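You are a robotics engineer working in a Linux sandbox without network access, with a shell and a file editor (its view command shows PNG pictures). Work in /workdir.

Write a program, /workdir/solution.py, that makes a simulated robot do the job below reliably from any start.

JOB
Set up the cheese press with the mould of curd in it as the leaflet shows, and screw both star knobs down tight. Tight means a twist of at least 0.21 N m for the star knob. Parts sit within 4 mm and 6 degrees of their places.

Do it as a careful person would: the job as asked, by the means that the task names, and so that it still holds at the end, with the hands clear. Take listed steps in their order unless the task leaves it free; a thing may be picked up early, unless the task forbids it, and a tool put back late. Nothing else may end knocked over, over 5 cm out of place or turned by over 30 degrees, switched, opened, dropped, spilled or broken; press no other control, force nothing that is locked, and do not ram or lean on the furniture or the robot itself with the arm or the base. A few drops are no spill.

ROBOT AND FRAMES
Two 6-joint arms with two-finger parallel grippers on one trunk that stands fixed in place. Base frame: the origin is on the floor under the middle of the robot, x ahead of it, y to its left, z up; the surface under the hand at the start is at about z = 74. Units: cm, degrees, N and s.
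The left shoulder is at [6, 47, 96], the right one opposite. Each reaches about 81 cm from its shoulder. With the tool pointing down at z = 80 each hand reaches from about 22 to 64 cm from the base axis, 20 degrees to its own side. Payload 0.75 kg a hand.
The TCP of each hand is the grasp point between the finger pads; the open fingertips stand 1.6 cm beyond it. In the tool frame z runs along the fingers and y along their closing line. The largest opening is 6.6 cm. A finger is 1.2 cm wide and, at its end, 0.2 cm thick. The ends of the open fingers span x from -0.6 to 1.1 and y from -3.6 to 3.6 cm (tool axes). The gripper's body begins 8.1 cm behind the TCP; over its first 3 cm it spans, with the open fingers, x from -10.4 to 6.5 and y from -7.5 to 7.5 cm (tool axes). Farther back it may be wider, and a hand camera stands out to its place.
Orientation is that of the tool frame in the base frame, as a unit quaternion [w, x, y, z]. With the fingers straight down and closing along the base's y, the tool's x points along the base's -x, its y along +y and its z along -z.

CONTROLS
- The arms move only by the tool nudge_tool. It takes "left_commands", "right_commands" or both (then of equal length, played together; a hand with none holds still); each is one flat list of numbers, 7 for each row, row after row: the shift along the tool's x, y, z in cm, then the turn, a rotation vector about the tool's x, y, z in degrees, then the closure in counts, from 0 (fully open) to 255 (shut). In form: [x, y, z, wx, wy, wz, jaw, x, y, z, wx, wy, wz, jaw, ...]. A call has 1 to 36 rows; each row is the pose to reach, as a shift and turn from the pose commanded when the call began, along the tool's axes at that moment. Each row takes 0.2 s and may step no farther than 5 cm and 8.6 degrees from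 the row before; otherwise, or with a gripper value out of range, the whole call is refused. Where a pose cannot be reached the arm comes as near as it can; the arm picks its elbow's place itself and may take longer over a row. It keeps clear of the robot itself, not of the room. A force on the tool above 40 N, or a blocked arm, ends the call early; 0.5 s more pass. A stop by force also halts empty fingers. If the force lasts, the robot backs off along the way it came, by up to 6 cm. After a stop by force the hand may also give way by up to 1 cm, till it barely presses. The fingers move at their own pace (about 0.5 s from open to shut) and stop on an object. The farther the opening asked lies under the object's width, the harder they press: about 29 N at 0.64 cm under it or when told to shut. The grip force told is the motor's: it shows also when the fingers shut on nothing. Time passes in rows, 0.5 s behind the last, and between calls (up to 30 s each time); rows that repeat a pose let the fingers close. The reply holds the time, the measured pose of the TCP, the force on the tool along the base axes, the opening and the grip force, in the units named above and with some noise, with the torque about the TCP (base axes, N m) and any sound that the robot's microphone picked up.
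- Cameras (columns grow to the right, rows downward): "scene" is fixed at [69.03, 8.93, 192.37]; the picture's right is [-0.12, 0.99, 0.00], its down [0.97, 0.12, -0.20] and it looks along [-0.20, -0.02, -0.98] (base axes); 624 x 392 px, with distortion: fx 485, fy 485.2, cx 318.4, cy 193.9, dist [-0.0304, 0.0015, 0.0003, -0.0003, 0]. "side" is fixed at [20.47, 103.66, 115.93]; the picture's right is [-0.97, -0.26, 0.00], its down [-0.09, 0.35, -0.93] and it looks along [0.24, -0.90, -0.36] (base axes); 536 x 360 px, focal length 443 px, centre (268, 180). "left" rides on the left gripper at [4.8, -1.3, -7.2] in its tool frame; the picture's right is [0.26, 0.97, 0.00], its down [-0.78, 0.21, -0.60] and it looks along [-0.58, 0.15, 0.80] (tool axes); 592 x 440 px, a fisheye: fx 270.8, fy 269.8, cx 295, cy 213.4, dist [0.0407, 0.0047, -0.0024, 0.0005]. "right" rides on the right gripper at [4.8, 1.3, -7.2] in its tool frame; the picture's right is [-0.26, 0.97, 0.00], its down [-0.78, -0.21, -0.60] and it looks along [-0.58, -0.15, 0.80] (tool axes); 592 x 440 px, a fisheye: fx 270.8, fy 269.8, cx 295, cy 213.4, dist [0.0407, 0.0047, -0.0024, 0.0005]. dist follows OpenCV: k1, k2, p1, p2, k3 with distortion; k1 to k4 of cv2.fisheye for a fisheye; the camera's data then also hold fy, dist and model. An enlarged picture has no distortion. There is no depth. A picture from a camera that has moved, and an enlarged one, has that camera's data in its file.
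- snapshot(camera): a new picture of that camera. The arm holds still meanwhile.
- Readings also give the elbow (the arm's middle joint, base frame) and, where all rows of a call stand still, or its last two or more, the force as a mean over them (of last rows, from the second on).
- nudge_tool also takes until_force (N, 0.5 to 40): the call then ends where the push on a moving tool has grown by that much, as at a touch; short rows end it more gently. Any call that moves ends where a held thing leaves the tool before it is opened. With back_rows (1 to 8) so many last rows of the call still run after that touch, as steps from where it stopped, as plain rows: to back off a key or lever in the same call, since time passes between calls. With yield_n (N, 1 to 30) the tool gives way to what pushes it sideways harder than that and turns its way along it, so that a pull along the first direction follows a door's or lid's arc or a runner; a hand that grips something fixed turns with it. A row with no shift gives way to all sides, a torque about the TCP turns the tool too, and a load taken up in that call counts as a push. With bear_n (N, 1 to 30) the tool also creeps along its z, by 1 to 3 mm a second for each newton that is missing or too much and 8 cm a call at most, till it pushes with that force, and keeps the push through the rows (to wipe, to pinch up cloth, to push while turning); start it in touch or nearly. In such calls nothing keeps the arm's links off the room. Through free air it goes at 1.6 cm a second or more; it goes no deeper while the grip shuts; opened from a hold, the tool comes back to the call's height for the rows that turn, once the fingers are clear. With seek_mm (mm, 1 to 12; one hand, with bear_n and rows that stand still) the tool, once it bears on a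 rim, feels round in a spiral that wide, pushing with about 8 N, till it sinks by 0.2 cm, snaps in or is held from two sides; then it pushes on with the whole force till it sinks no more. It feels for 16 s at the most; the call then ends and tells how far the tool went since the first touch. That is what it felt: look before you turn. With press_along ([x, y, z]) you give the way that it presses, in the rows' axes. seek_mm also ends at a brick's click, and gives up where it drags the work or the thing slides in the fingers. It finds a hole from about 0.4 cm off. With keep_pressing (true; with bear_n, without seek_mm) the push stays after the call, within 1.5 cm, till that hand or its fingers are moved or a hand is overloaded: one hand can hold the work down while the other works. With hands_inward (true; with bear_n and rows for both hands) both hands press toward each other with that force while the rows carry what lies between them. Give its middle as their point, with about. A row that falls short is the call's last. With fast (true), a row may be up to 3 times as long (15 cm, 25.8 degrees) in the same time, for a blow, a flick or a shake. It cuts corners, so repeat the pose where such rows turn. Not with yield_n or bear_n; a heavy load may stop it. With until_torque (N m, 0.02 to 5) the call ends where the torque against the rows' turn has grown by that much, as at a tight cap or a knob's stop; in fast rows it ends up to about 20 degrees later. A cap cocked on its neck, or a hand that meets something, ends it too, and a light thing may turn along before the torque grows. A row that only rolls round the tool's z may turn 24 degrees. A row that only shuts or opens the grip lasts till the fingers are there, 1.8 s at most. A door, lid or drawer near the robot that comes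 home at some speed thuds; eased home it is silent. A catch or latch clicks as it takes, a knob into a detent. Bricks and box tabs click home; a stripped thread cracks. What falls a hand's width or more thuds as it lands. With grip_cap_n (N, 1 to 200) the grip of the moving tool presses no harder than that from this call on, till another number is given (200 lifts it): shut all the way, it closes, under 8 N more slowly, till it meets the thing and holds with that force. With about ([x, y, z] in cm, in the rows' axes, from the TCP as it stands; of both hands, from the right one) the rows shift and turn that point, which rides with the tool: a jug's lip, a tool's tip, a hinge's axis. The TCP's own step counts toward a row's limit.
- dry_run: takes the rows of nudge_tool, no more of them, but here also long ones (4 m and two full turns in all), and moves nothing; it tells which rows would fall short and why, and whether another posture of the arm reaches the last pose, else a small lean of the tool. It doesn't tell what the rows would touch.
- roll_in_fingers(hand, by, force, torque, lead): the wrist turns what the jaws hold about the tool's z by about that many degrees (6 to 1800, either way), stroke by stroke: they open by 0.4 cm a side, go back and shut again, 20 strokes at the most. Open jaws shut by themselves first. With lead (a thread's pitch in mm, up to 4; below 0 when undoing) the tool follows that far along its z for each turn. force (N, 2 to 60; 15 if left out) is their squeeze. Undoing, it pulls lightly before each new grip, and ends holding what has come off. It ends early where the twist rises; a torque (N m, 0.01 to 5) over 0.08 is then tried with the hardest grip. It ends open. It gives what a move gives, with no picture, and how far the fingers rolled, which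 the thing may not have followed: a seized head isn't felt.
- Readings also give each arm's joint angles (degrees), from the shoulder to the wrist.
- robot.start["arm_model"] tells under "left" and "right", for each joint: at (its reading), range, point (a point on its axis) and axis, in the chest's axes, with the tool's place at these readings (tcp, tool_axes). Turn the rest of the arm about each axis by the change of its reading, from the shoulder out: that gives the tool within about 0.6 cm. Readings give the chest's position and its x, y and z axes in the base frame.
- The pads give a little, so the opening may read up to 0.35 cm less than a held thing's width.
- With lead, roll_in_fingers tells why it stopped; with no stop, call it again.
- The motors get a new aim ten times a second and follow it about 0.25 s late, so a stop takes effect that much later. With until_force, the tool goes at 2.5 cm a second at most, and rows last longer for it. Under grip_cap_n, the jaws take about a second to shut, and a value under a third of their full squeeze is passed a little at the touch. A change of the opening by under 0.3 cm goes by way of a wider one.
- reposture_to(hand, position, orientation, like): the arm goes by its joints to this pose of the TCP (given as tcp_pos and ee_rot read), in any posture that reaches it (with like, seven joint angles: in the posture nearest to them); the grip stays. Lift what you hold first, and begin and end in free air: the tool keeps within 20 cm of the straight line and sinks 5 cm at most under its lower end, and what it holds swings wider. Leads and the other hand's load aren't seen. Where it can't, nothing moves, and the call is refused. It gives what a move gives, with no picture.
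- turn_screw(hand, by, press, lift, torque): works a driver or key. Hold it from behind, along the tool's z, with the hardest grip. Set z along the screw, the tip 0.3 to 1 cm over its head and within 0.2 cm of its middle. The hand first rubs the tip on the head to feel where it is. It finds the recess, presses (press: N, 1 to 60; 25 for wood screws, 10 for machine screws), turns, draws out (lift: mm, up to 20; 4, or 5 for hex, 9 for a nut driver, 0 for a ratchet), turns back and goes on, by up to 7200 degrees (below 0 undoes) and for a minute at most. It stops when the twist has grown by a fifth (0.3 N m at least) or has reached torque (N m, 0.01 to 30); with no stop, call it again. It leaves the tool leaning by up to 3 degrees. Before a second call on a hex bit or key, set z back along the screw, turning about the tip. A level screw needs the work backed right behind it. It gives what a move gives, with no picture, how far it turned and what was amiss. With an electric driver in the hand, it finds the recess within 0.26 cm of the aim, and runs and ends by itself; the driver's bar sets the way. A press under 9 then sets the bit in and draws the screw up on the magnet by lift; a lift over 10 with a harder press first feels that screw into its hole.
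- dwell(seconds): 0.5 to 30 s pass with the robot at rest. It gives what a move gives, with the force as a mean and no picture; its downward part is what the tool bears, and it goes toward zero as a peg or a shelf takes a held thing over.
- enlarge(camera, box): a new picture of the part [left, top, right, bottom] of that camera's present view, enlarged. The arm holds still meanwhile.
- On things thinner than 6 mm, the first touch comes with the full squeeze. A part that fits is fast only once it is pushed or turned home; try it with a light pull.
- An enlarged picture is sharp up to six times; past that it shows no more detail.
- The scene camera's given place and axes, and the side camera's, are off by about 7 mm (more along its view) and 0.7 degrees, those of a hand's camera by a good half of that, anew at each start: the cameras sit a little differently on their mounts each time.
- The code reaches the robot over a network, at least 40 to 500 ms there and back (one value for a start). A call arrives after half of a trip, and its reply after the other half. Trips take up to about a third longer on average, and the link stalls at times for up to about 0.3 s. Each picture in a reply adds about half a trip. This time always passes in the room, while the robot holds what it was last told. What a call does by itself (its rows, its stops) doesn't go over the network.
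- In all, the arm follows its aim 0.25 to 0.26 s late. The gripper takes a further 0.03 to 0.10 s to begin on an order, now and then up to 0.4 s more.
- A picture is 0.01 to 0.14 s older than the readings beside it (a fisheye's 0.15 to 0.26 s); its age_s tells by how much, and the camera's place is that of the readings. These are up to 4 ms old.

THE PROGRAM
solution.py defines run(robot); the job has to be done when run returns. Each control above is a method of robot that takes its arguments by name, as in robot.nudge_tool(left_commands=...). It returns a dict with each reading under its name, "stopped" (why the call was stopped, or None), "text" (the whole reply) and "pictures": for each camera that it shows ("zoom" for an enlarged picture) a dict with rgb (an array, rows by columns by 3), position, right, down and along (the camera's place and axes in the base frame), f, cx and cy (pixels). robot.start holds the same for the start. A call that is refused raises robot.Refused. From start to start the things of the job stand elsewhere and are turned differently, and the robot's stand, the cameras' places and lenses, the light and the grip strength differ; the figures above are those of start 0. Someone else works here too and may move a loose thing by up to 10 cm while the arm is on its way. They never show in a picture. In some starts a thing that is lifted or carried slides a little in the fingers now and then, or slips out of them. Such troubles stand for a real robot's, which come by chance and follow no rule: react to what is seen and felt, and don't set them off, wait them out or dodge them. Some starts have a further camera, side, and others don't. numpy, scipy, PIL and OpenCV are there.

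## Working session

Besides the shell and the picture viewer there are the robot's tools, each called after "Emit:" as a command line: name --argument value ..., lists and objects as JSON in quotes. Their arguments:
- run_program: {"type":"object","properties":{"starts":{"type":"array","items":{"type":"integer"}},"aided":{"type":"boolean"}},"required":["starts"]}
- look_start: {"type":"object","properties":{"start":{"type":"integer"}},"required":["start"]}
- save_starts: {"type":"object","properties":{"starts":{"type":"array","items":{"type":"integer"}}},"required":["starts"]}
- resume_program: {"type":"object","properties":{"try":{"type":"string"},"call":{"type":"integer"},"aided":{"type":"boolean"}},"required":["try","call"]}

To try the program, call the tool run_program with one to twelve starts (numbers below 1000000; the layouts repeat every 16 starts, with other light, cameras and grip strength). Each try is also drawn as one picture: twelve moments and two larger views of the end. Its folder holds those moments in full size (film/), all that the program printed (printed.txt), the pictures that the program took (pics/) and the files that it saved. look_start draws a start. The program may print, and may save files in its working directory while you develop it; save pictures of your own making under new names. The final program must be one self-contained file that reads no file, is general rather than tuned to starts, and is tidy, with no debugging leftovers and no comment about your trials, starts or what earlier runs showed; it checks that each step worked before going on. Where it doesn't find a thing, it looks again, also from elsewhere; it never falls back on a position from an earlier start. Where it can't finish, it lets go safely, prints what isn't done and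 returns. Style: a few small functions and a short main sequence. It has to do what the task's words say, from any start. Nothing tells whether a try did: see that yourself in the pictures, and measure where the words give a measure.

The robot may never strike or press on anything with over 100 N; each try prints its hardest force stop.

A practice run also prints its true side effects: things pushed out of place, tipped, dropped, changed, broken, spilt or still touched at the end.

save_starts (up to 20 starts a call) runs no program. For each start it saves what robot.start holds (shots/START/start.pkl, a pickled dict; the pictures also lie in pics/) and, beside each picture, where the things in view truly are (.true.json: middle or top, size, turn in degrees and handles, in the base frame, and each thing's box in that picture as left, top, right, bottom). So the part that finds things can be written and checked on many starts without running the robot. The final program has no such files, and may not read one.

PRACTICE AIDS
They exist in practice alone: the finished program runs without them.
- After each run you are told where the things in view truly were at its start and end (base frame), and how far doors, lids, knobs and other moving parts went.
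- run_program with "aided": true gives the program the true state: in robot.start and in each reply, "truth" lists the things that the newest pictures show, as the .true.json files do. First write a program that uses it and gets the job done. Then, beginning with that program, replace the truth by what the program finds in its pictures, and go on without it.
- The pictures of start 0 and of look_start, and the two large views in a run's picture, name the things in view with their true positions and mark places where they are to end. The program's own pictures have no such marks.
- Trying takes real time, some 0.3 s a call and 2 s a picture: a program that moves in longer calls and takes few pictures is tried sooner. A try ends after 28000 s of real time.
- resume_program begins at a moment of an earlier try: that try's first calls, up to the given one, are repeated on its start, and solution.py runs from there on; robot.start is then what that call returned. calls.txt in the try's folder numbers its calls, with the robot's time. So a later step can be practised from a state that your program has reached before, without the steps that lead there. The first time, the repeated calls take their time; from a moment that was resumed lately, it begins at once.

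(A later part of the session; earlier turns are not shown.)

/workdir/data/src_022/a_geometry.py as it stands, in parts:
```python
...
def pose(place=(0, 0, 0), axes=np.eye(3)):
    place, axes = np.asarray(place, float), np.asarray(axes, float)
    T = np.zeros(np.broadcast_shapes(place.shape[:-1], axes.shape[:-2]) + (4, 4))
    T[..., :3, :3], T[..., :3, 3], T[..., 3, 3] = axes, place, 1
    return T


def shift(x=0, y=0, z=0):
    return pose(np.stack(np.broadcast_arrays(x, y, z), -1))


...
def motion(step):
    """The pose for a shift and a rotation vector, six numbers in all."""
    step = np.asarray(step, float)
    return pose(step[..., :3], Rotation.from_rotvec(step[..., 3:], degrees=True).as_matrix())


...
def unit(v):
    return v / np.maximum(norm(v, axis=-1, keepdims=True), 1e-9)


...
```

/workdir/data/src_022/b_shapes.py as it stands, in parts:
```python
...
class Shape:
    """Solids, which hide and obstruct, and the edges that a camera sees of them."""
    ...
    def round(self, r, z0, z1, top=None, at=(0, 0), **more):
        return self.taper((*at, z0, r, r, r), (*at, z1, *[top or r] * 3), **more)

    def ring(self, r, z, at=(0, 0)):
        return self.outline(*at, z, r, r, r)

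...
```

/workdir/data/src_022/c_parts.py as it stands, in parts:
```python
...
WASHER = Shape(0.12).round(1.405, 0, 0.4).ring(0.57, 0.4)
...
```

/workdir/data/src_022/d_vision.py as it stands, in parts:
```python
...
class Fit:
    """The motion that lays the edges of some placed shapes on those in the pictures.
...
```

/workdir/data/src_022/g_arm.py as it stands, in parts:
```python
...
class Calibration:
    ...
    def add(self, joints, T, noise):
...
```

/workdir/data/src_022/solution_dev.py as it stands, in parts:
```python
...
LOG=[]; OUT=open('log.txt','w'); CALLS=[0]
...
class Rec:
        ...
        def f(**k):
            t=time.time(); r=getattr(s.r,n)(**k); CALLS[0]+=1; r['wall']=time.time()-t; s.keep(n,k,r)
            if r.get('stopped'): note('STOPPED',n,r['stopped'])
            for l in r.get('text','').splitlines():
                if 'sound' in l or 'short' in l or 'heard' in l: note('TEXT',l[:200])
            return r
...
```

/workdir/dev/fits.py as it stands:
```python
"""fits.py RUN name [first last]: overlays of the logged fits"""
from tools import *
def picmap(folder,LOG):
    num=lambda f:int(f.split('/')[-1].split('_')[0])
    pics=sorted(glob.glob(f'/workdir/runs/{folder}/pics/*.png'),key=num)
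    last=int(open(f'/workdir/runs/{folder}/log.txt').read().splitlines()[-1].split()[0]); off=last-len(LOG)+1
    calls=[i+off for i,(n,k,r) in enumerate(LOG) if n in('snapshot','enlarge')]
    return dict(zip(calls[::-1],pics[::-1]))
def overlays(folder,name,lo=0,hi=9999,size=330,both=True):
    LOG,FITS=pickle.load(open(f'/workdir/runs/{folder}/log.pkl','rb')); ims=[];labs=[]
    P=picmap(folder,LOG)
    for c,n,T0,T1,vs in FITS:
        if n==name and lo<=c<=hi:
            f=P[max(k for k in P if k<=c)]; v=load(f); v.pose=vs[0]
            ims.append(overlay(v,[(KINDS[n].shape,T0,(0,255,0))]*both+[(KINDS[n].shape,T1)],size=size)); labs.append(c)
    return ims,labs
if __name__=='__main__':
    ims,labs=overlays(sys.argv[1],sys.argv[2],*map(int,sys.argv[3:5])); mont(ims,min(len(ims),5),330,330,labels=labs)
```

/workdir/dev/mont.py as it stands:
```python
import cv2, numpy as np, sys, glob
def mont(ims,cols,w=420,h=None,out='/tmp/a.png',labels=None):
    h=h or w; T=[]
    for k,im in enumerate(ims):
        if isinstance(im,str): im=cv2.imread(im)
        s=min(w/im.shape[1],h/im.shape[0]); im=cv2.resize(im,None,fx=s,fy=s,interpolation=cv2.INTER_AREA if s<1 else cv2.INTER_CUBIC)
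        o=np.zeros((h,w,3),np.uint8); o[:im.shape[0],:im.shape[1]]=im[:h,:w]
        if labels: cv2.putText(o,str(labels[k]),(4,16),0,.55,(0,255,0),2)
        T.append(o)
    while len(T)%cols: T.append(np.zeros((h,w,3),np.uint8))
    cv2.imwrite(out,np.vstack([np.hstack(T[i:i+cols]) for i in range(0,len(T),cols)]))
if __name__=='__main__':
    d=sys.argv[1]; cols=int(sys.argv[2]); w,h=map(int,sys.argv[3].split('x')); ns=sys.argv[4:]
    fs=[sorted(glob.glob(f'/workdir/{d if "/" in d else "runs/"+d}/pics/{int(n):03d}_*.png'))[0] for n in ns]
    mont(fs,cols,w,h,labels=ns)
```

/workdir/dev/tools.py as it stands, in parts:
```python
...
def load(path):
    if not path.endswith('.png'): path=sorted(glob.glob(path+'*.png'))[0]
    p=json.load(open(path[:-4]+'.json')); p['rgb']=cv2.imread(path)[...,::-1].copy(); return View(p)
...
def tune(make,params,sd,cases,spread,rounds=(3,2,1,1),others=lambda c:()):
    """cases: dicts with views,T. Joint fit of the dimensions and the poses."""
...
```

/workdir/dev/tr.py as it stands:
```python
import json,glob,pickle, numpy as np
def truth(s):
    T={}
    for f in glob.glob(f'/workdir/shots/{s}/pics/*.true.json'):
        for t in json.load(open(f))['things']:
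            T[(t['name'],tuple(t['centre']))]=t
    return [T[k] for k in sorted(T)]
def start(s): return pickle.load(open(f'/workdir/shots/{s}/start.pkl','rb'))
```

```bash
cd /workdir && grep -v -e jaw runs/022_start41/log.txt | awk '$1>=385 && $1<=512' | sed 's/  */ /g; s/\[ /[/g; s/ \]/]/g' | cut -c1-150 | awk '!(/fit washer/ && p~/fit washer/) {print} {p=$0}' | head -130
```

```text
386 settled [0.07 0.04 -0.13 -0.19 -0.03 0.01]
388 moved [0.02 -0.04 -0.34 -0.22 0.26 -0.09] F [4.8, 6.4, 2.8]
388 LOWER True [-0.02 0.04 -0.16] elbow 78.8 F 2.8
390 moved [0.03 0.02 -0.44 -0.32 0.25 -0.03] F [0.2, -0.8, -4.1]
392 fit base match 0.79 n 149 moved [0.03 0.02 -0.02 -0. 0.02 0.02] sd [0.03 0.03 0.03 0.04 0.05 0.04]
392 calib miss [0.02 0.01 0.02 0.05 -0.01 0.07] left [0.01 -0. 0.01 0.02 -0. 0.04] noise [0.04 0.08]
393 fit washer match 0.84 n 131 moved [0.03 0.11 -0.08 0.17 0.24 -0.47] sd [0.01 0. 0.02 0.28 0.25 0.8]
393 PUT 10
393 CHECKPOINT 393 washer
393 PLAN washer [62.13 -30.9 75.8] right lean 50.0 cost 27.23 grip [-0.44 0.44 1.18] to [42.53 13.4 94.95]
397 calib miss [0.03 -0.03 0.01 0.04 -0.05 -0.03] left [0. -0. 0. 0. -0.01 -0.] noise [0.04 0.08]
398 fit washer match 0.63 n 146 moved [0.03 -0.04 0. 0. 0. 0.] sd [0. 0. 0. 0. 0. 0.]
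399 moved [0.03 -0.2 -0.01 -0.26 0.06 0.17] F [-5.9, -4.0, 2.3]
401 settled [-0.07 0.04 0.14 -0.28 0.18 -0.05]
402 moved [-0.04 -0.02 -0.06 -0.13 0.13 -0.09] F [-6.2, -3.4, 3.2]
402 settled [-0.04 -0.02 -0.06 -0.13 0.13 -0.09]
404 moved [0.13 0.03 -0.01 -0.22 -0.16 0.23] F [4.6, 3.5, -3.8]
406 calib miss [0.01 0. -0. -0.01 0.02 -0.] left [0. -0. -0. -0. 0. -0.] noise [0.04 0.09]
407 fit washer match 0.7 n 125 moved [0.12 -0.05 0.17 1.2 -0.18 -0.29] sd [0.04 0.01 0.01 0.14 0.13 0.96]
409 fit base match 0.58 n 244 moved [0. 0.01 0. 0. 0. 0.01] sd [0.01 0.01 0. 0. 0. 0.04]
409 fit base match 0.6 n 244 moved [0. 0.02 0. 0. 0. 0.02] sd [0.01 0.01 0. 0. 0. 0.04]
409 PRESS 0.58 244 True [0. 0.01 0. 0. 0. 0.01]
411 fit base match 0.72 n 12 moved [-0.03 0.05 0.01 -0.03 -0. -0.04] sd [0.05 0.04 0.04 0.06 0.06 0.07]
411 calib miss [0.07 0.02 0.06 -0.04 0.02 -0.02] left [0.01 0. 0.01 -0.01 0. -0.] noise [0.05 0.09]
412 fit washer match 0.68 n 125 moved [0.15 -0.05 0.09 1.06 -0.12 -0.17] sd [0.05 0.01 0.01 0.14 0.13 0.95]
413 moved [0.15 -0.07 0.17 0.28 -0.18 -0.17] F [1.2, 1.9, 1.1]
415 fit base match 0.51 n 12 moved [-0.01 0.03 -0.01 -0.01 -0.01 -0.01] sd [0.05 0.04 0.04 0.06 0.06 0.07]
415 calib miss [-0.01 -0.08 -0. 0.08 -0.02 -0.01] left [-0. -0.03 0. 0.03 -0.01 -0.] noise [0.05 0.09]
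416 fit washer match 0.67 n 121 moved [0.21 -0.12 0.11 1.04 -0.27 -0.07] sd [0.05 0.01 0.01 0.15 0.13 0.99]
416 settled [0.01 -0.05 0.22 0.27 -0.07 -0.24]
417 LOWER False [0.13 -0.02 1.53] elbow 56.2 F 7.1
418 moved [-0.08 0.09 -0.01 0.18 0.01 -0.06] F [0.0, -0.3, -4.7]
420 fit base match 0.59 n 12 moved [-0.03 0.04 0. -0.02 -0.01 -0.02] sd [0.05 0.04 0.03 0.06 0.06 0.07]
420 calib miss [-0.06 0.1 -0.02 -0.09 -0.04 0.02] left [-0.03 0.04 -0.01 -0.04 -0.02 0.01] noise [0.05 0.09]
421 fit washer match 0.64 n 123 moved [-0.02 -0.05 0.24 1.11 -0.35 -0.17] sd [0.05 0.01 0.01 0.15 0.13 0.98]
421 settled [0.05 0.02 -0.16 0.03 -0.02 0.01]
422 LOWER False [-0.03 -0. 1.71] elbow 55.6 F 4.7
423 moved [0.11 -0.01 0.03 0.08 -0.23 -0.06] F [-0.1, -0.1, -2.6]
425 fit base match 0.61 n 12 moved [-0.04 0.05 -0. -0.02 -0.01 -0.03] sd [0.05 0.04 0.03 0.06 0.06 0.07]
425 calib miss [-0. -0.06 0.04 0.03 -0.01 0.02] left [-0.01 -0.03 0.02 0.01 -0.01 0.02] noise [0.05 0.09]
426 fit washer match 0.68 n 125 moved [0.14 -0.05 0.2 1.02 -1.63 -0.22] sd [0.04 0.01 0.01 0.14 0.13 0.95]
432 settled [-0.01 0.09 -0.14 -0.77 1.23 0.]
433 LOWER False [-0.14 0.12 1.65] elbow 55.6 F 4.2
434 moved [0.08 -0.09 0.69 0.35 -0.06 0.13] F [-5.2, -9.4, -1.4]
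436 fit base match 0.76 n 6 moved [-0.02 0.04 0.01 -0.02 -0. -0.03] sd [0.05 0.04 0.08 0.08 0.08 0.08]
436 calib miss [-0.01 -0.01 -0.03 0.02 -0.02 0.06] left [-0.01 -0.01 -0.02 0.01 -0.02 0.04] noise [0.07 0.11]
437 fit washer match 0.68 n 123 moved [0.13 -0.07 0.14 0.93 -1.74 -0.14] sd [0.04 0.01 0.01 0.15 0.14 0.96]
440 settled [-0.06 0.01 -0.26 -0.07 0.39 0.]
441 LOWER False [0.22 0.05 1.43] elbow 53.5 F 4.1
442 moved [-0.19 0.04 -0.09 0. 0.16 0.16] F [0.3, -0.8, -3.8]
444 fit base match 0.61 n 12 moved [-0.04 0.05 -0.01 -0.02 -0.01 -0.03] sd [0.05 0.04 0.03 0.06 0.06 0.07]
444 calib miss [-0.02 -0.03 -0. -0.03 -0.04 0.09] left [-0.02 -0.02 -0. -0.01 -0.03 0.06] noise [0.05 0.09]
445 fit washer match 0.65 n 124 moved [-0.27 0. 0.28 0.64 -2.97 0.04] sd [0.04 0.01 0.01 0.15 0.14 0.99]
450 settled [-0.06 0. -0.09 -0.81 1.08 0.03]
451 LOWER False [0.1 0.1 1.68] elbow 51.0 F 5.0
452 moved [0.06 0.03 -0.03 -0.02 -0.03 -0.12] F [-1.6, -0.3, -3.7]
454 fit base match 0.58 n 12 moved [-0.05 0.08 0. -0.04 -0.01 -0.05] sd [0.05 0.04 0.03 0.06 0.06 0.07]
454 calib miss [0.05 -0.03 0.02 0.03 0.07 -0.09] left [0.03 -0.02 0.01 0.02 0.03 -0.04] noise [0.05 0.09]
455 fit washer match 0.69 n 122 moved [0.19 -0.08 0.18 0.97 -1.75 -0.07] sd [0.04 0.01 0.01 0.15 0.13 0.99]
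458 settled [0.01 -0.05 0.13 0.79 -0.94 -0.08]
459 LOWER False [-0.22 0.01 1.71] elbow 52.6 F 6.2
460 moved [-0.04 0.09 0.04 0.3 0.02 -0.18] F [4.9, 9.2, 0.4]
462 fit base match 0.61 n 12 moved [-0.04 0.05 -0. -0.02 -0.01 -0.03] sd [0.05 0.04 0.03 0.06 0.06 0.07]
462 calib miss [0.02 0.04 0.01 -0.05 0.02 -0.03] left [0.02 0.03 0.01 -0.03 0.01 -0.03] noise [0.05 0.09]
463 fit washer match 0.68 n 119 moved [0.15 -0.07 0.16 0.92 -1.74 -0.07] sd [0.05 0.01 0.01 0.15 0.14 0.99]
469 settled [0.01 0.02 -0.03 -0.06 0.26 -0.03]
470 LOWER False [0.07 -0.22 1.65] elbow 54.8 F 4.1
471 moved [-0.16 0.02 0.82 0.76 -0.07 0.06] F [-4.3, -9.2, -0.3]
473 fit base match 0.72 n 6 moved [-0.03 0.06 0.01 -0.03 -0. -0.04] sd [0.05 0.04 0.08 0.07 0.07 0.07]
473 calib miss [0.03 0.01 0.01 0.01 -0.01 0.04] left [0.03 0.01 0.01 0.01 -0. 0.02] noise [0.07 0.1]
474 fit washer match 0.65 n 121 moved [0.03 -0.03 0.15 0.97 -2.55 -0.22] sd [0.04 0.01 0.01 0.16 0.14 0.98]
478 settled [0.01 -0. -0.43 -0.99 0.81 -0.04]
479 LOWER False [-0.08 -0.28 1.62] elbow 55.0 F 6.6
480 moved [0.01 0.08 0.12 -0.05 -0.11 0.17] F [-3.6, -8.5, -2.1]
482 fit base match 0.66 n 12 moved [-0.03 0.06 0. -0.03 -0.01 -0.04] sd [0.05 0.04 0.03 0.06 0.06 0.07]
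482 calib miss [0.03 0.01 0.01 0.02 0.06 -0.01] left [0.02 0.01 0.01 0.01 0.04 -0.01] noise [0.05 0.09]
483 fit washer match 0.69 n 121 moved [-0.26 0.01 0.2 0.8 -4.5 -0.13] sd [0.04 0.01 0.01 0.15 0.14 0.97]
488 settled [-0.02 0.01 0.45 -1.01 1.09 -0.1]
489 LOWER False [0.02 0.14 1.6] elbow 49.7 F 7.9
490 moved [0.09 0.01 0.22 0.2 0.11 -0.11] F [-5.4, -10.4, -2.2]
492 fit base match 0.62 n 12 moved [-0.03 0.03 -0.02 -0.01 -0.01 -0.01] sd [0.05 0.04 0.03 0.06 0.06 0.06]
492 calib miss [-0.01 -0.02 0.03 0.01 0.01 0.08] left [-0. -0.01 0.02 0.01 0.01 0.05] noise [0.05 0.09]
493 fit washer match 0.67 n 121 moved [-0.23 0. 0.2 0.78 -4.43 -0.12] sd [0.04 0.01 0.01 0.16 0.15 0.97]
496 settled [-0.01 -0.05 -0.02 0.19 -0.03 -0.12]
497 LOWER False [0.3 0.17 1.74] elbow 45.8 F 6.4
498 moved [-0.07 -0.02 -0.02 -0.24 0.08 0.15] F [5.4, 11.3, -0.2]
500 fit base match 0.61 n 12 moved [-0.03 0.03 -0.01 -0.01 -0.01 -0.02] sd [0.04 0.04 0.03 0.06 0.06 0.06]
500 calib miss [-0.02 -0.01 -0.03 0.04 -0.02 -0.02] left [-0.01 -0.01 -0.02 0.03 -0.01 -0.] noise [0.05 0.09]
501 fit washer match 0.69 n 120 moved [0.17 -0.05 0.14 0.98 -3.45 -0.13] sd [0.04 0.01 0.01 0.16 0.14 0.97]
503 settled [0.06 0. 0.09 0.63 -0.82 0.07]
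505 moved [-0.17 -0.17 -0.11 -0.18 0.53 -0.] F [8.4, 17.5, 0.0]
506 moved [-0.19 -0.15 -0.77 -0.98 0.42 0.21] F [9.7, 15.2, 0.8]
506 LOWER True [0.19 0.15 -0.33] elbow 55.1 F 0.8
508 moved [0.02 0.07 -0.27 -0.07 0.06 0.09] F [-0.2, -2.0, -3.3]
510 fit base match 0.74 n 8 moved [-0.05 0.07 0.02 -0.04 -0. -0.05] sd [0.05 0.04 0.04 0.06 0.06 0.07]
510 calib miss [0.04 0.06 0.01 -0.09 0.04 -0.09] left [0.03 0.04 0.01 -0.06 0.03 -0.06] noise [0.05 0.09]
511 fit washer match 0.79 n 127 moved [0.02 -0.08 -0. -0.42 -0.26 -0.3] sd [0.01 0.01 0.01 0.15 0.15 0.84]
511 PUT 11
511 CHECKPOINT 511 washer
511 PLAN star knob [66.9 -22.48 74.] right lean 20.0 cost 33.5 grip [-0.01 0. 2.66] to [39.19 -6.32 96.05]
```

```bash
cd /workdir/dev && cat ov2.py && python3 ov2.py 022_start41 424 444 500 && echo ok
```

```text
"""ov2.py RUN call [call...]: picture at a call with base + last thing fit overlay"""
from fits import *
folder=sys.argv[1]; LOG,FITS=pickle.load(open(f'/workdir/runs/{folder}/log.pkl','rb')); P=picmap(folder,LOG); ims=[]
for call in map(int,sys.argv[2:]):
    F=[f for f in FITS if f[0]==call]; v=load(P[max(k for k in P if k<=call)]); v.pose=F[-1][4][0]
    B=[f for f in FITS if f[1]=='base' and f[0]<=call][-1]
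    last=[f for f in F if f[1]!='base'][0]
    ims.append(overlay(v,[(BASE,B[2],(0,255,0)),(KINDS[last[1]].shape,last[3])],crop=False,size=900))
mont(ims,min(2,len(ims)),900,670,labels=sys.argv[2:])Traceback (most recent call last):
  File "/workdir/dev/ov2.py", line 5, in <module>
    F=[f for f in FITS if f[0]==call]; v=load(P[max(k for k in P if k<=call)]); v.pose=F[-1][4][0]
                                                                                       ~^^^^
IndexError: list index out of range
```

```bash
cd /workdir/dev && python3 fits.py 022_start41 washer 405 502 && echo ok
```

```text
ok
```

View /tmp/a.png

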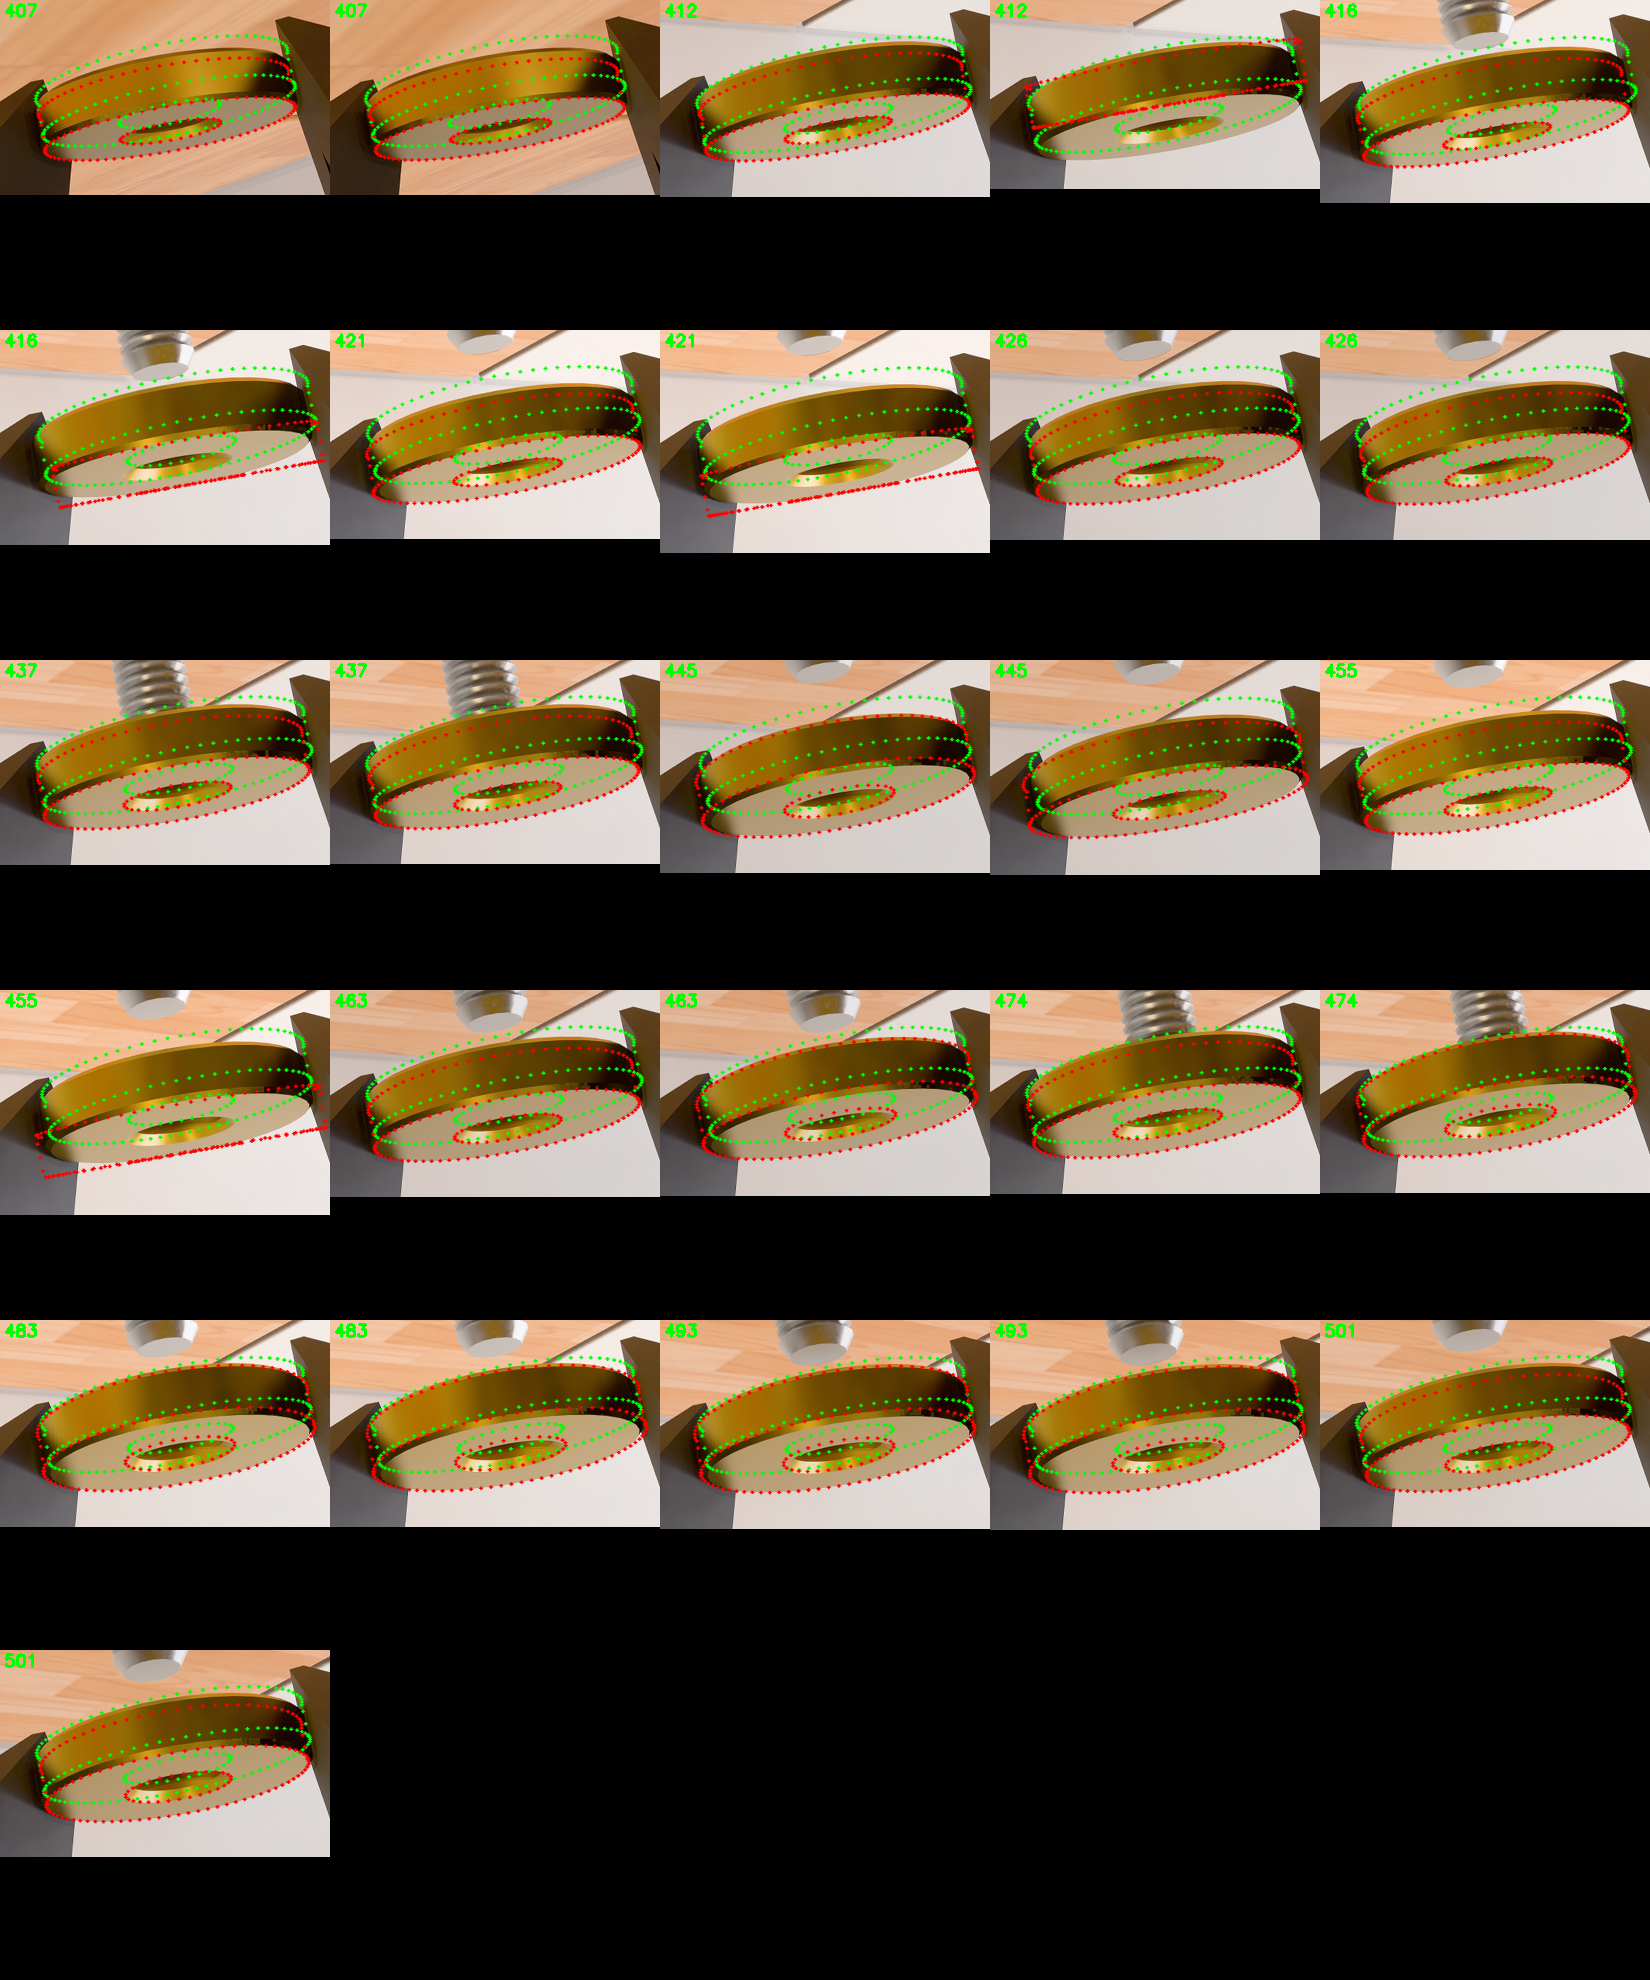

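```bash
cd /workdir/dev && cat tools.py && python3 - <<'E'
import json,glob
for t in json.load(open(glob.glob('/workdir/shots/0/pics/*scene.true.json')[0])) if glob.glob('/workdir/shots/0/pics/*scene.true.json') else []:
    print(t if isinstance(t,str) else (t['name'],t.get('size'),t.get('centre')))
E
ls /workdir/shots/0 /workdir/shots/0/pics
```

```text
import json,glob,pickle,time,sys
sys.path.insert(0,'/workdir/dev')
from lib import *
from mont import mont
from tr import truth,start
from scipy.spatial import cKDTree
np.set_printoptions(precision=3,suppress=True,linewidth=170)
def load(path):
    if not path.endswith('.png'): path=sorted(glob.glob(path+'*.png'))[0]
    p=json.load(open(path[:-4]+'.json')); p['rgb']=cv2.imread(path)[...,::-1].copy(); return View(p)
def reading(r,side):
    q=r[side+'_ee_rot']; return pose(r[side+'_tcp_pos'],Rotation.from_quat([*q[1:],q[0]]).as_matrix())
def overlay(view,items,others=(),gamma=0.7,crop=True,scale=None,size=600):
    im=(255*(view.rgb[...,::-1]/255.)**gamma).astype(np.uint8); P=[]
    for sh,T,*c in items:
        p,t=visible_edges([(sh,T)],view,[o for o in others if o[0] is not sh],2000); P.append((view.project(p),c[0] if c else (0,0,255)))
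    b=np.array([0,0,*view.size]); A=np.concatenate([p for p,_ in P])
    if crop and len(A):
        m=0.12*np.ptp(A,axis=0).max()+6; b=np.clip(np.r_[A.min(0)-m,A.max(0)+m],0,np.tile(view.size,2)).astype(int)
    s=size/max(b[2]-b[0],b[3]-b[1]); im=cv2.resize(im[b[1]:b[3],b[0]:b[2]],None,fx=s,fy=s,interpolation=cv2.INTER_CUBIC)
    for p,c in P:
        for u in ((p-b[:2]+.5)*s-.5): cv2.circle(im,tuple(int(v*16) for v in u),20,c,-1,cv2.LINE_AA,4)
    return im
def raw_edges(sh,T,view):
    eye=view.pose[:3,3]; p=carry(T,sh.edges[:,:3]); t=sh.edges[:,3:6]@T[:3,:3].T
    return p+sh.edges[:,6:]*unit(np.cross(t,p-eye)),t
def tune(make,params,sd,cases,spread,rounds=(3,2,1,1),others=lambda c:()):
    """cases: dicts with views,T. Joint fit of the dimensions and the poses."""
    names=list(params); x0=np.array([params[n] for n in names],float); x=x0.copy(); sd=np.array([sd.get(n,sd['*']) for n in names])
    basis=np.diag(spread)[np.nonzero(spread)]; K=len(basis)
    for c in cases: c['u']=np.zeros(K); c['T0']=c['T'].copy()
    for wide in rounds:
        sh=make(**dict(zip(names,x))); shs=[make(**dict(zip(names,x+0.004*e))) for e in np.eye(len(x))]
        N=np.diag(1/sd**2); g=(x0-x)/sd**2; blocks=[]; ms=[]
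        for c in cases:
            A=[];B=[];R=[];W=[]
            for v in c['views']:
                p,t=visible_edges([(sh,c['T'])],v,others(c),2000)
                if len(p)<4: continue
                px=v.project(p); al=unit(v.project(p+.01*t)-px); ac=al[:,::-1]*[1,-1]
                depth=np.median(norm(p-v.pose[:3,3],axis=1))/v.focal[0]
                want=max(.8,.012/depth)*wide
                e=np.eye(4); e[:3,3]=v.pose[:3,0]*want*depth*.01*20
                step=want; st,sl=edge_profiles(v,p,t,[np.eye(4)],1.0,want*depth)
                sc,ne=edge_peaks(st); j=(sc[:,17:24]*np.exp(-.5*(np.arange(-3,4)/2.5)**2)).argmax(1)+17; r=np.arange(len(p))
                res=ne[r,j]*step; w=sc[r,j]*np.exp(-.5*(ne[r,j]/2.)**2)/step**2; ms.append(sc[:,20].mean())
                def d(s,T):
                    q,tt=raw_edges(s,T,v); i=cKDTree(np.c_[q,.3*abs(tt)]).query(np.c_[p,.3*abs(t)])[1]
                    q=q[i]+tt[i]*((p-q[i])*tt[i]).sum(1,keepdims=True); return np.clip(((v.project(q)-px)*ac).sum(1),-.02/depth,.02/depth)
                A.append(np.array([d(s,c['T'])/.004 for s in shs]).T)
                B.append(np.array([((v.project(carry(c['T0']@motion((c['u']+1e-3*e)@basis)@inv(c['T']),p))-px)*ac).sum(1)/1e-3 for e in np.eye(K)]).T); R.append(res); W.append(w)
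            if not A: blocks.append(None); continue
            A,B,R,W=map(np.concatenate,(A,B,R,W)); C=inv(B.T@(B*W[:,None])+np.eye(K)); AB=A.T@(B*W[:,None]); gb=B.T@(W*R)-c['u']
            N+=A.T@(A*W[:,None])-AB@C@AB.T; g+=A.T@(W*R)-AB@C@gb; blocks.append((C,AB,gb))
        dx=np.linalg.solve(N,g); x=x+dx
        for c,b in zip(cases,blocks):
            if b: c['u']=c['u']+b[0]@(b[2]-b[1].T@dx); c['T']=c['T0']@motion(c['u']@basis)
    print('match %.2f'%np.mean(ms),' '.join('%s=%.3f(%.3f)'%(n,v,s) for n,v,s in zip(names,x,np.sqrt(np.diag(inv(N))))))
    return dict(zip(names,x))

NAMES={'press base':'base','cheese mould':'mould','brass washer':'washer'}
def true_things(s):
    out=[]
    for t in truth(s):
        n=NAMES.get(t['name'],t['name'])
        if n in KINDS:
            T=shift(*t['centre'][:2],round(t['centre'][2]-t['size'][2]/2,1))@turn('z',t['yaw']); T[2,3]=74 if T[2,3]<74.2 else T[2,3]
            out.append(Thing(KINDS[n],T@turn('z',90)@shift(-9.65) if n=='leaflet' else T))
    return out
time_s
things
/workdir/shots/0:
pics
start.pkl

/workdir/shots/0/pics:
000_left.json
000_left.png
000_left.true.json
000_right.json
000_right.png
000_right.true.json
000_scene.json
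000_scene.png
000_scene.true.json
000_side.json
000_side.png
000_side.true.json
```

```bash
cd /workdir/dev && python3 - <<'E'
from fits import *
for t in truth(0): print(t['name'],t['size'],t['centre'])
folder='022_start41'; LOG,FITS=pickle.load(open(f'/workdir/runs/{folder}/log.pkl','rb')); P=picmap(folder,LOG)
mont([P[426],P[445],P[393],P[511]],2,800,520)
E
```

```text
brass washer [2.8, 2.8, 0.5] [53.1, -16.2, 76.0]
brass washer [2.8, 2.8, 0.5] [58.1, -16.8, 76.0]
cheese mould [8.2, 8.2, 7.2] [73.1, -33.5, 77.6]
cross bar [24.0, 4.0, 2.0] [42.2, 50.5, 75.0]
draining grid [13.1, 10.1, 4.2] [59.7, 36.3, 76.1]
follower [7.2, 7.2, 4.0] [37.7, -28.2, 76.0]
peg board [11.0, 16.0, 2.4] [55.6, -17.0, 75.2]
press base [26.0, 16.0, 22.5] [51.7, 9.1, 85.2]
pressing block [4.8, 4.8, 5.6] [29.5, -9.1, 76.8]
spring [1.6, 1.6, 3.2] [39.3, -4.4, 75.6]
spring [1.6, 1.6, 3.2] [66.0, 11.5, 75.6]
star knob [3.3, 3.3, 2.3] [37.5, -14.4, 75.1]
star knob [3.3, 3.3, 2.3] [67.9, -21.1, 75.1]
whey pan [14.0, 11.0, 2.4] [39.0, 34.9, 75.2]
```

View /tmp/a.png

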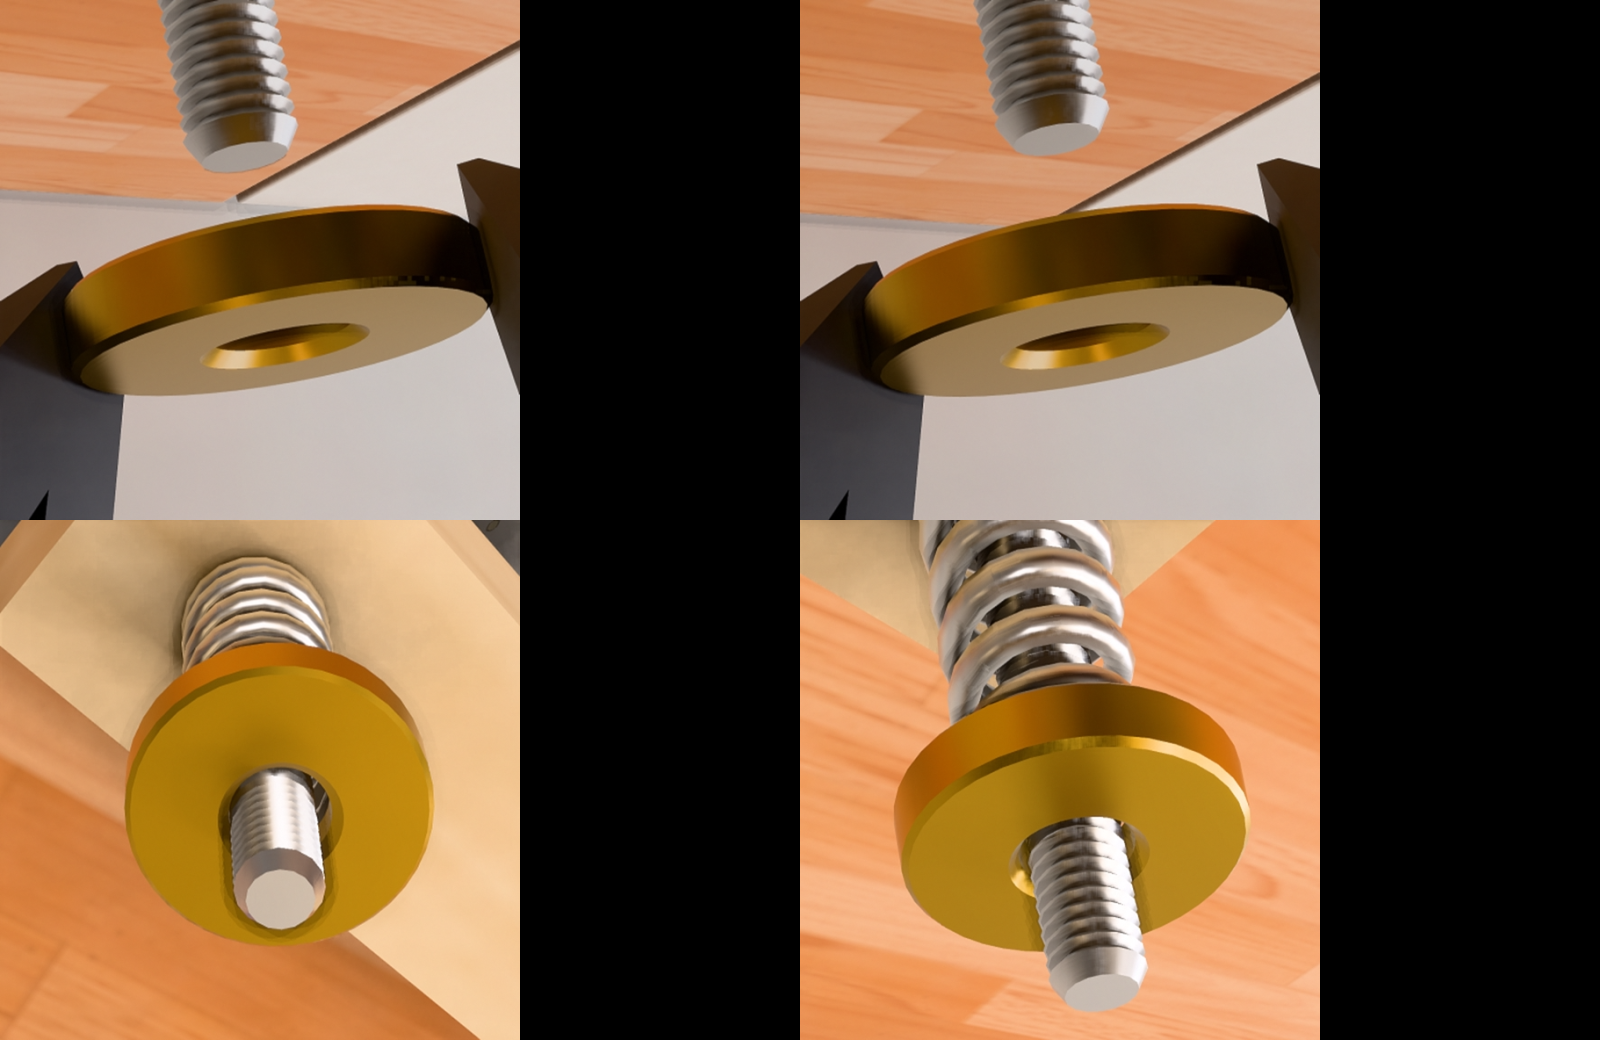

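```bash
cd /workdir/dev && cat > t_washer.py <<'E'
from fits import *
def gather(name,runs):
    cases=[]
    for folder in runs:
        LOG,FITS=pickle.load(open(f'/workdir/runs/{folder}/log.pkl','rb')); P=picmap(folder,LOG); done=set()
        for c,n,T0,T1,vs in FITS:
            if n==name and c not in done:
                done.add(c); f=P[max(k for k in P if k<=c)]
                if 'zoom' not in f: continue
                v=load(f); v.pose=vs[0]; cases.append(dict(views=[v],T=T1,start=T0,tag=(folder,c)))
    return cases
if __name__=='__main__':
    cases=gather('washer',[f'022_start{s}' for s in (32,33,34,35,36,37,39,40,41,43,46,47)])
    print(len(cases))
    def make(r,z0,z1,rt,h,hole):
        return Shape(0.12).round(r,z0,z1).round(r,z1,h,rt,seen="high").ring(hole,h)
    for c in cases: c['T']=c['T']@shift(z=-0.07)
    p=dict(r=1.4,z0=.05,z1=.45,rt=1.35,h=.5,hole=.57)
    p=tune(make,p,{'*':.05,'h':.001,'r':.001},cases,[.2,.2,.1,2,2,0],rounds=(3,2,1.5,1,1))
E
python3 t_washer.py
```

```text
146
match 0.67 r=1.396(0.000) z0=0.023(0.001) z1=0.465(0.001) rt=1.375(0.000) h=0.500(0.001) hole=0.572(0.000)
```

```bash
cd /workdir/dev && cat > t_washer2.py <<'E'
from t_washer import *
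cases=gather('washer',[f'022_start{s}' for s in (32,33,34,35,36,37,39,40,41,43,46,47)])
S=lambda:Shape(0.12)
M={'A':(WASHER,0),
 'B':(S().round(1.4,.05,.45).round(1.4,.45,.5,1.35,seen="high").ring(.57,.5),.07),
 'B2':(S().round(1.4,.03,.45).round(1.4,.45,.5,1.35,seen="high").ring(.57,.5),.07),
 'C':(S().round(1.4,.04,.45,seen="low side").round(1.4,.45,.5,1.36,seen="high").ring(.57,.5),.07),
 'D':(S().round(1.395,.02,.48).ring(.57,.5),.07),
 'E':(S().round(1.4,.04,.45).round(1.4,.45,.5,1.35,seen="high").ring(.57,.5).ring(.47,.4),.07)}
R={}
for k,(sh,dz) in M.items():
    out=[]
    for c in cases:
        T0=c['start']@shift(z=-dz); v=c['views'][0]; res=[]
        for d in (np.zeros(6),[.08,.05,.05,.5,-.5,0],[-.08,-.05,-.05,-.5,.5,0]):
            T=T0@motion(d); f=Fit([(sh,T)],[.12,.12,.2,1.5,1.5,0],T,[v]); res.append([f.match,*(f.pose@shift(z=.2+dz))[:3,3]])
        res=np.array(res); ray=unit(v.pose[:3,3]-T0[:3,3])
        out.append([np.degrees(np.arcsin(ray@T0[:3,2])),res[:,0].mean(),norm(res[:,1:].std(0)),((res[:,1:].mean(0)-(c['start']@shift(z=.2))[:3,3])@ray),res[:,3].mean()-c['start'][2,3]-.2])
    R[k]=o=np.array(out)
    print(k,' | '.join('%d-%d n%d match %.2f scatter %.3f depth %.2f+-%.2f dz %.2f'%(a,b,m.sum(),*o[m,1:3].mean(0),o[m,3].mean(),o[m,3].std(),o[m,4].mean()) for a,b in((0,25),(25,45),(45,90)) for m in [(o[:,0]>a)&(o[:,0]<=b)]))
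E
python3 t_washer2.py
```

```text
A 0-25 n23 match 0.64 scatter 0.074 depth 0.03+-0.08 dz 0.14 | 25-45 n20 match 0.73 scatter 0.010 depth 0.05+-0.06 dz 0.08 | 45-90 n103 match 0.77 scatter 0.017 depth -0.03+-0.18 dz -0.02
B 0-25 n23 match 0.73 scatter 0.009 depth 0.13+-0.10 dz 0.14 | 25-45 n20 match 0.84 scatter 0.004 depth 0.09+-0.06 dz 0.11 | 45-90 n103 match 0.78 scatter 0.006 depth 0.06+-0.18 dz 0.07
B2 0-25 n23 match 0.76 scatter 0.007 depth 0.08+-0.13 dz 0.13 | 25-45 n20 match 0.82 scatter 0.005 depth 0.06+-0.06 dz 0.10 | 45-90 n103 match 0.78 scatter 0.006 depth 0.05+-0.18 dz 0.06
C 0-25 n23 match 0.85 scatter 0.005 depth 0.07+-0.11 dz 0.12 | 25-45 n20 match 0.86 scatter 0.005 depth 0.06+-0.06 dz 0.09 | 45-90 n103 match 0.79 scatter 0.018 depth 0.09+-0.18 dz 0.09
D 0-25 n23 match 0.72 scatter 0.038 depth -0.00+-0.17 dz 0.11 | 25-45 n20 match 0.69 scatter 0.026 depth 0.02+-0.09 dz 0.08 | 45-90 n103 match 0.77 scatter 0.018 depth 0.00+-0.18 dz 0.01
E 0-25 n23 match 0.75 scatter 0.009 depth 0.11+-0.11 dz 0.14 | 25-45 n20 match 0.83 scatter 0.004 depth 0.07+-0.06 dz 0.11 | 45-90 n103 match 0.78 scatter 0.006 depth 0.06+-0.18 dz 0.06
```

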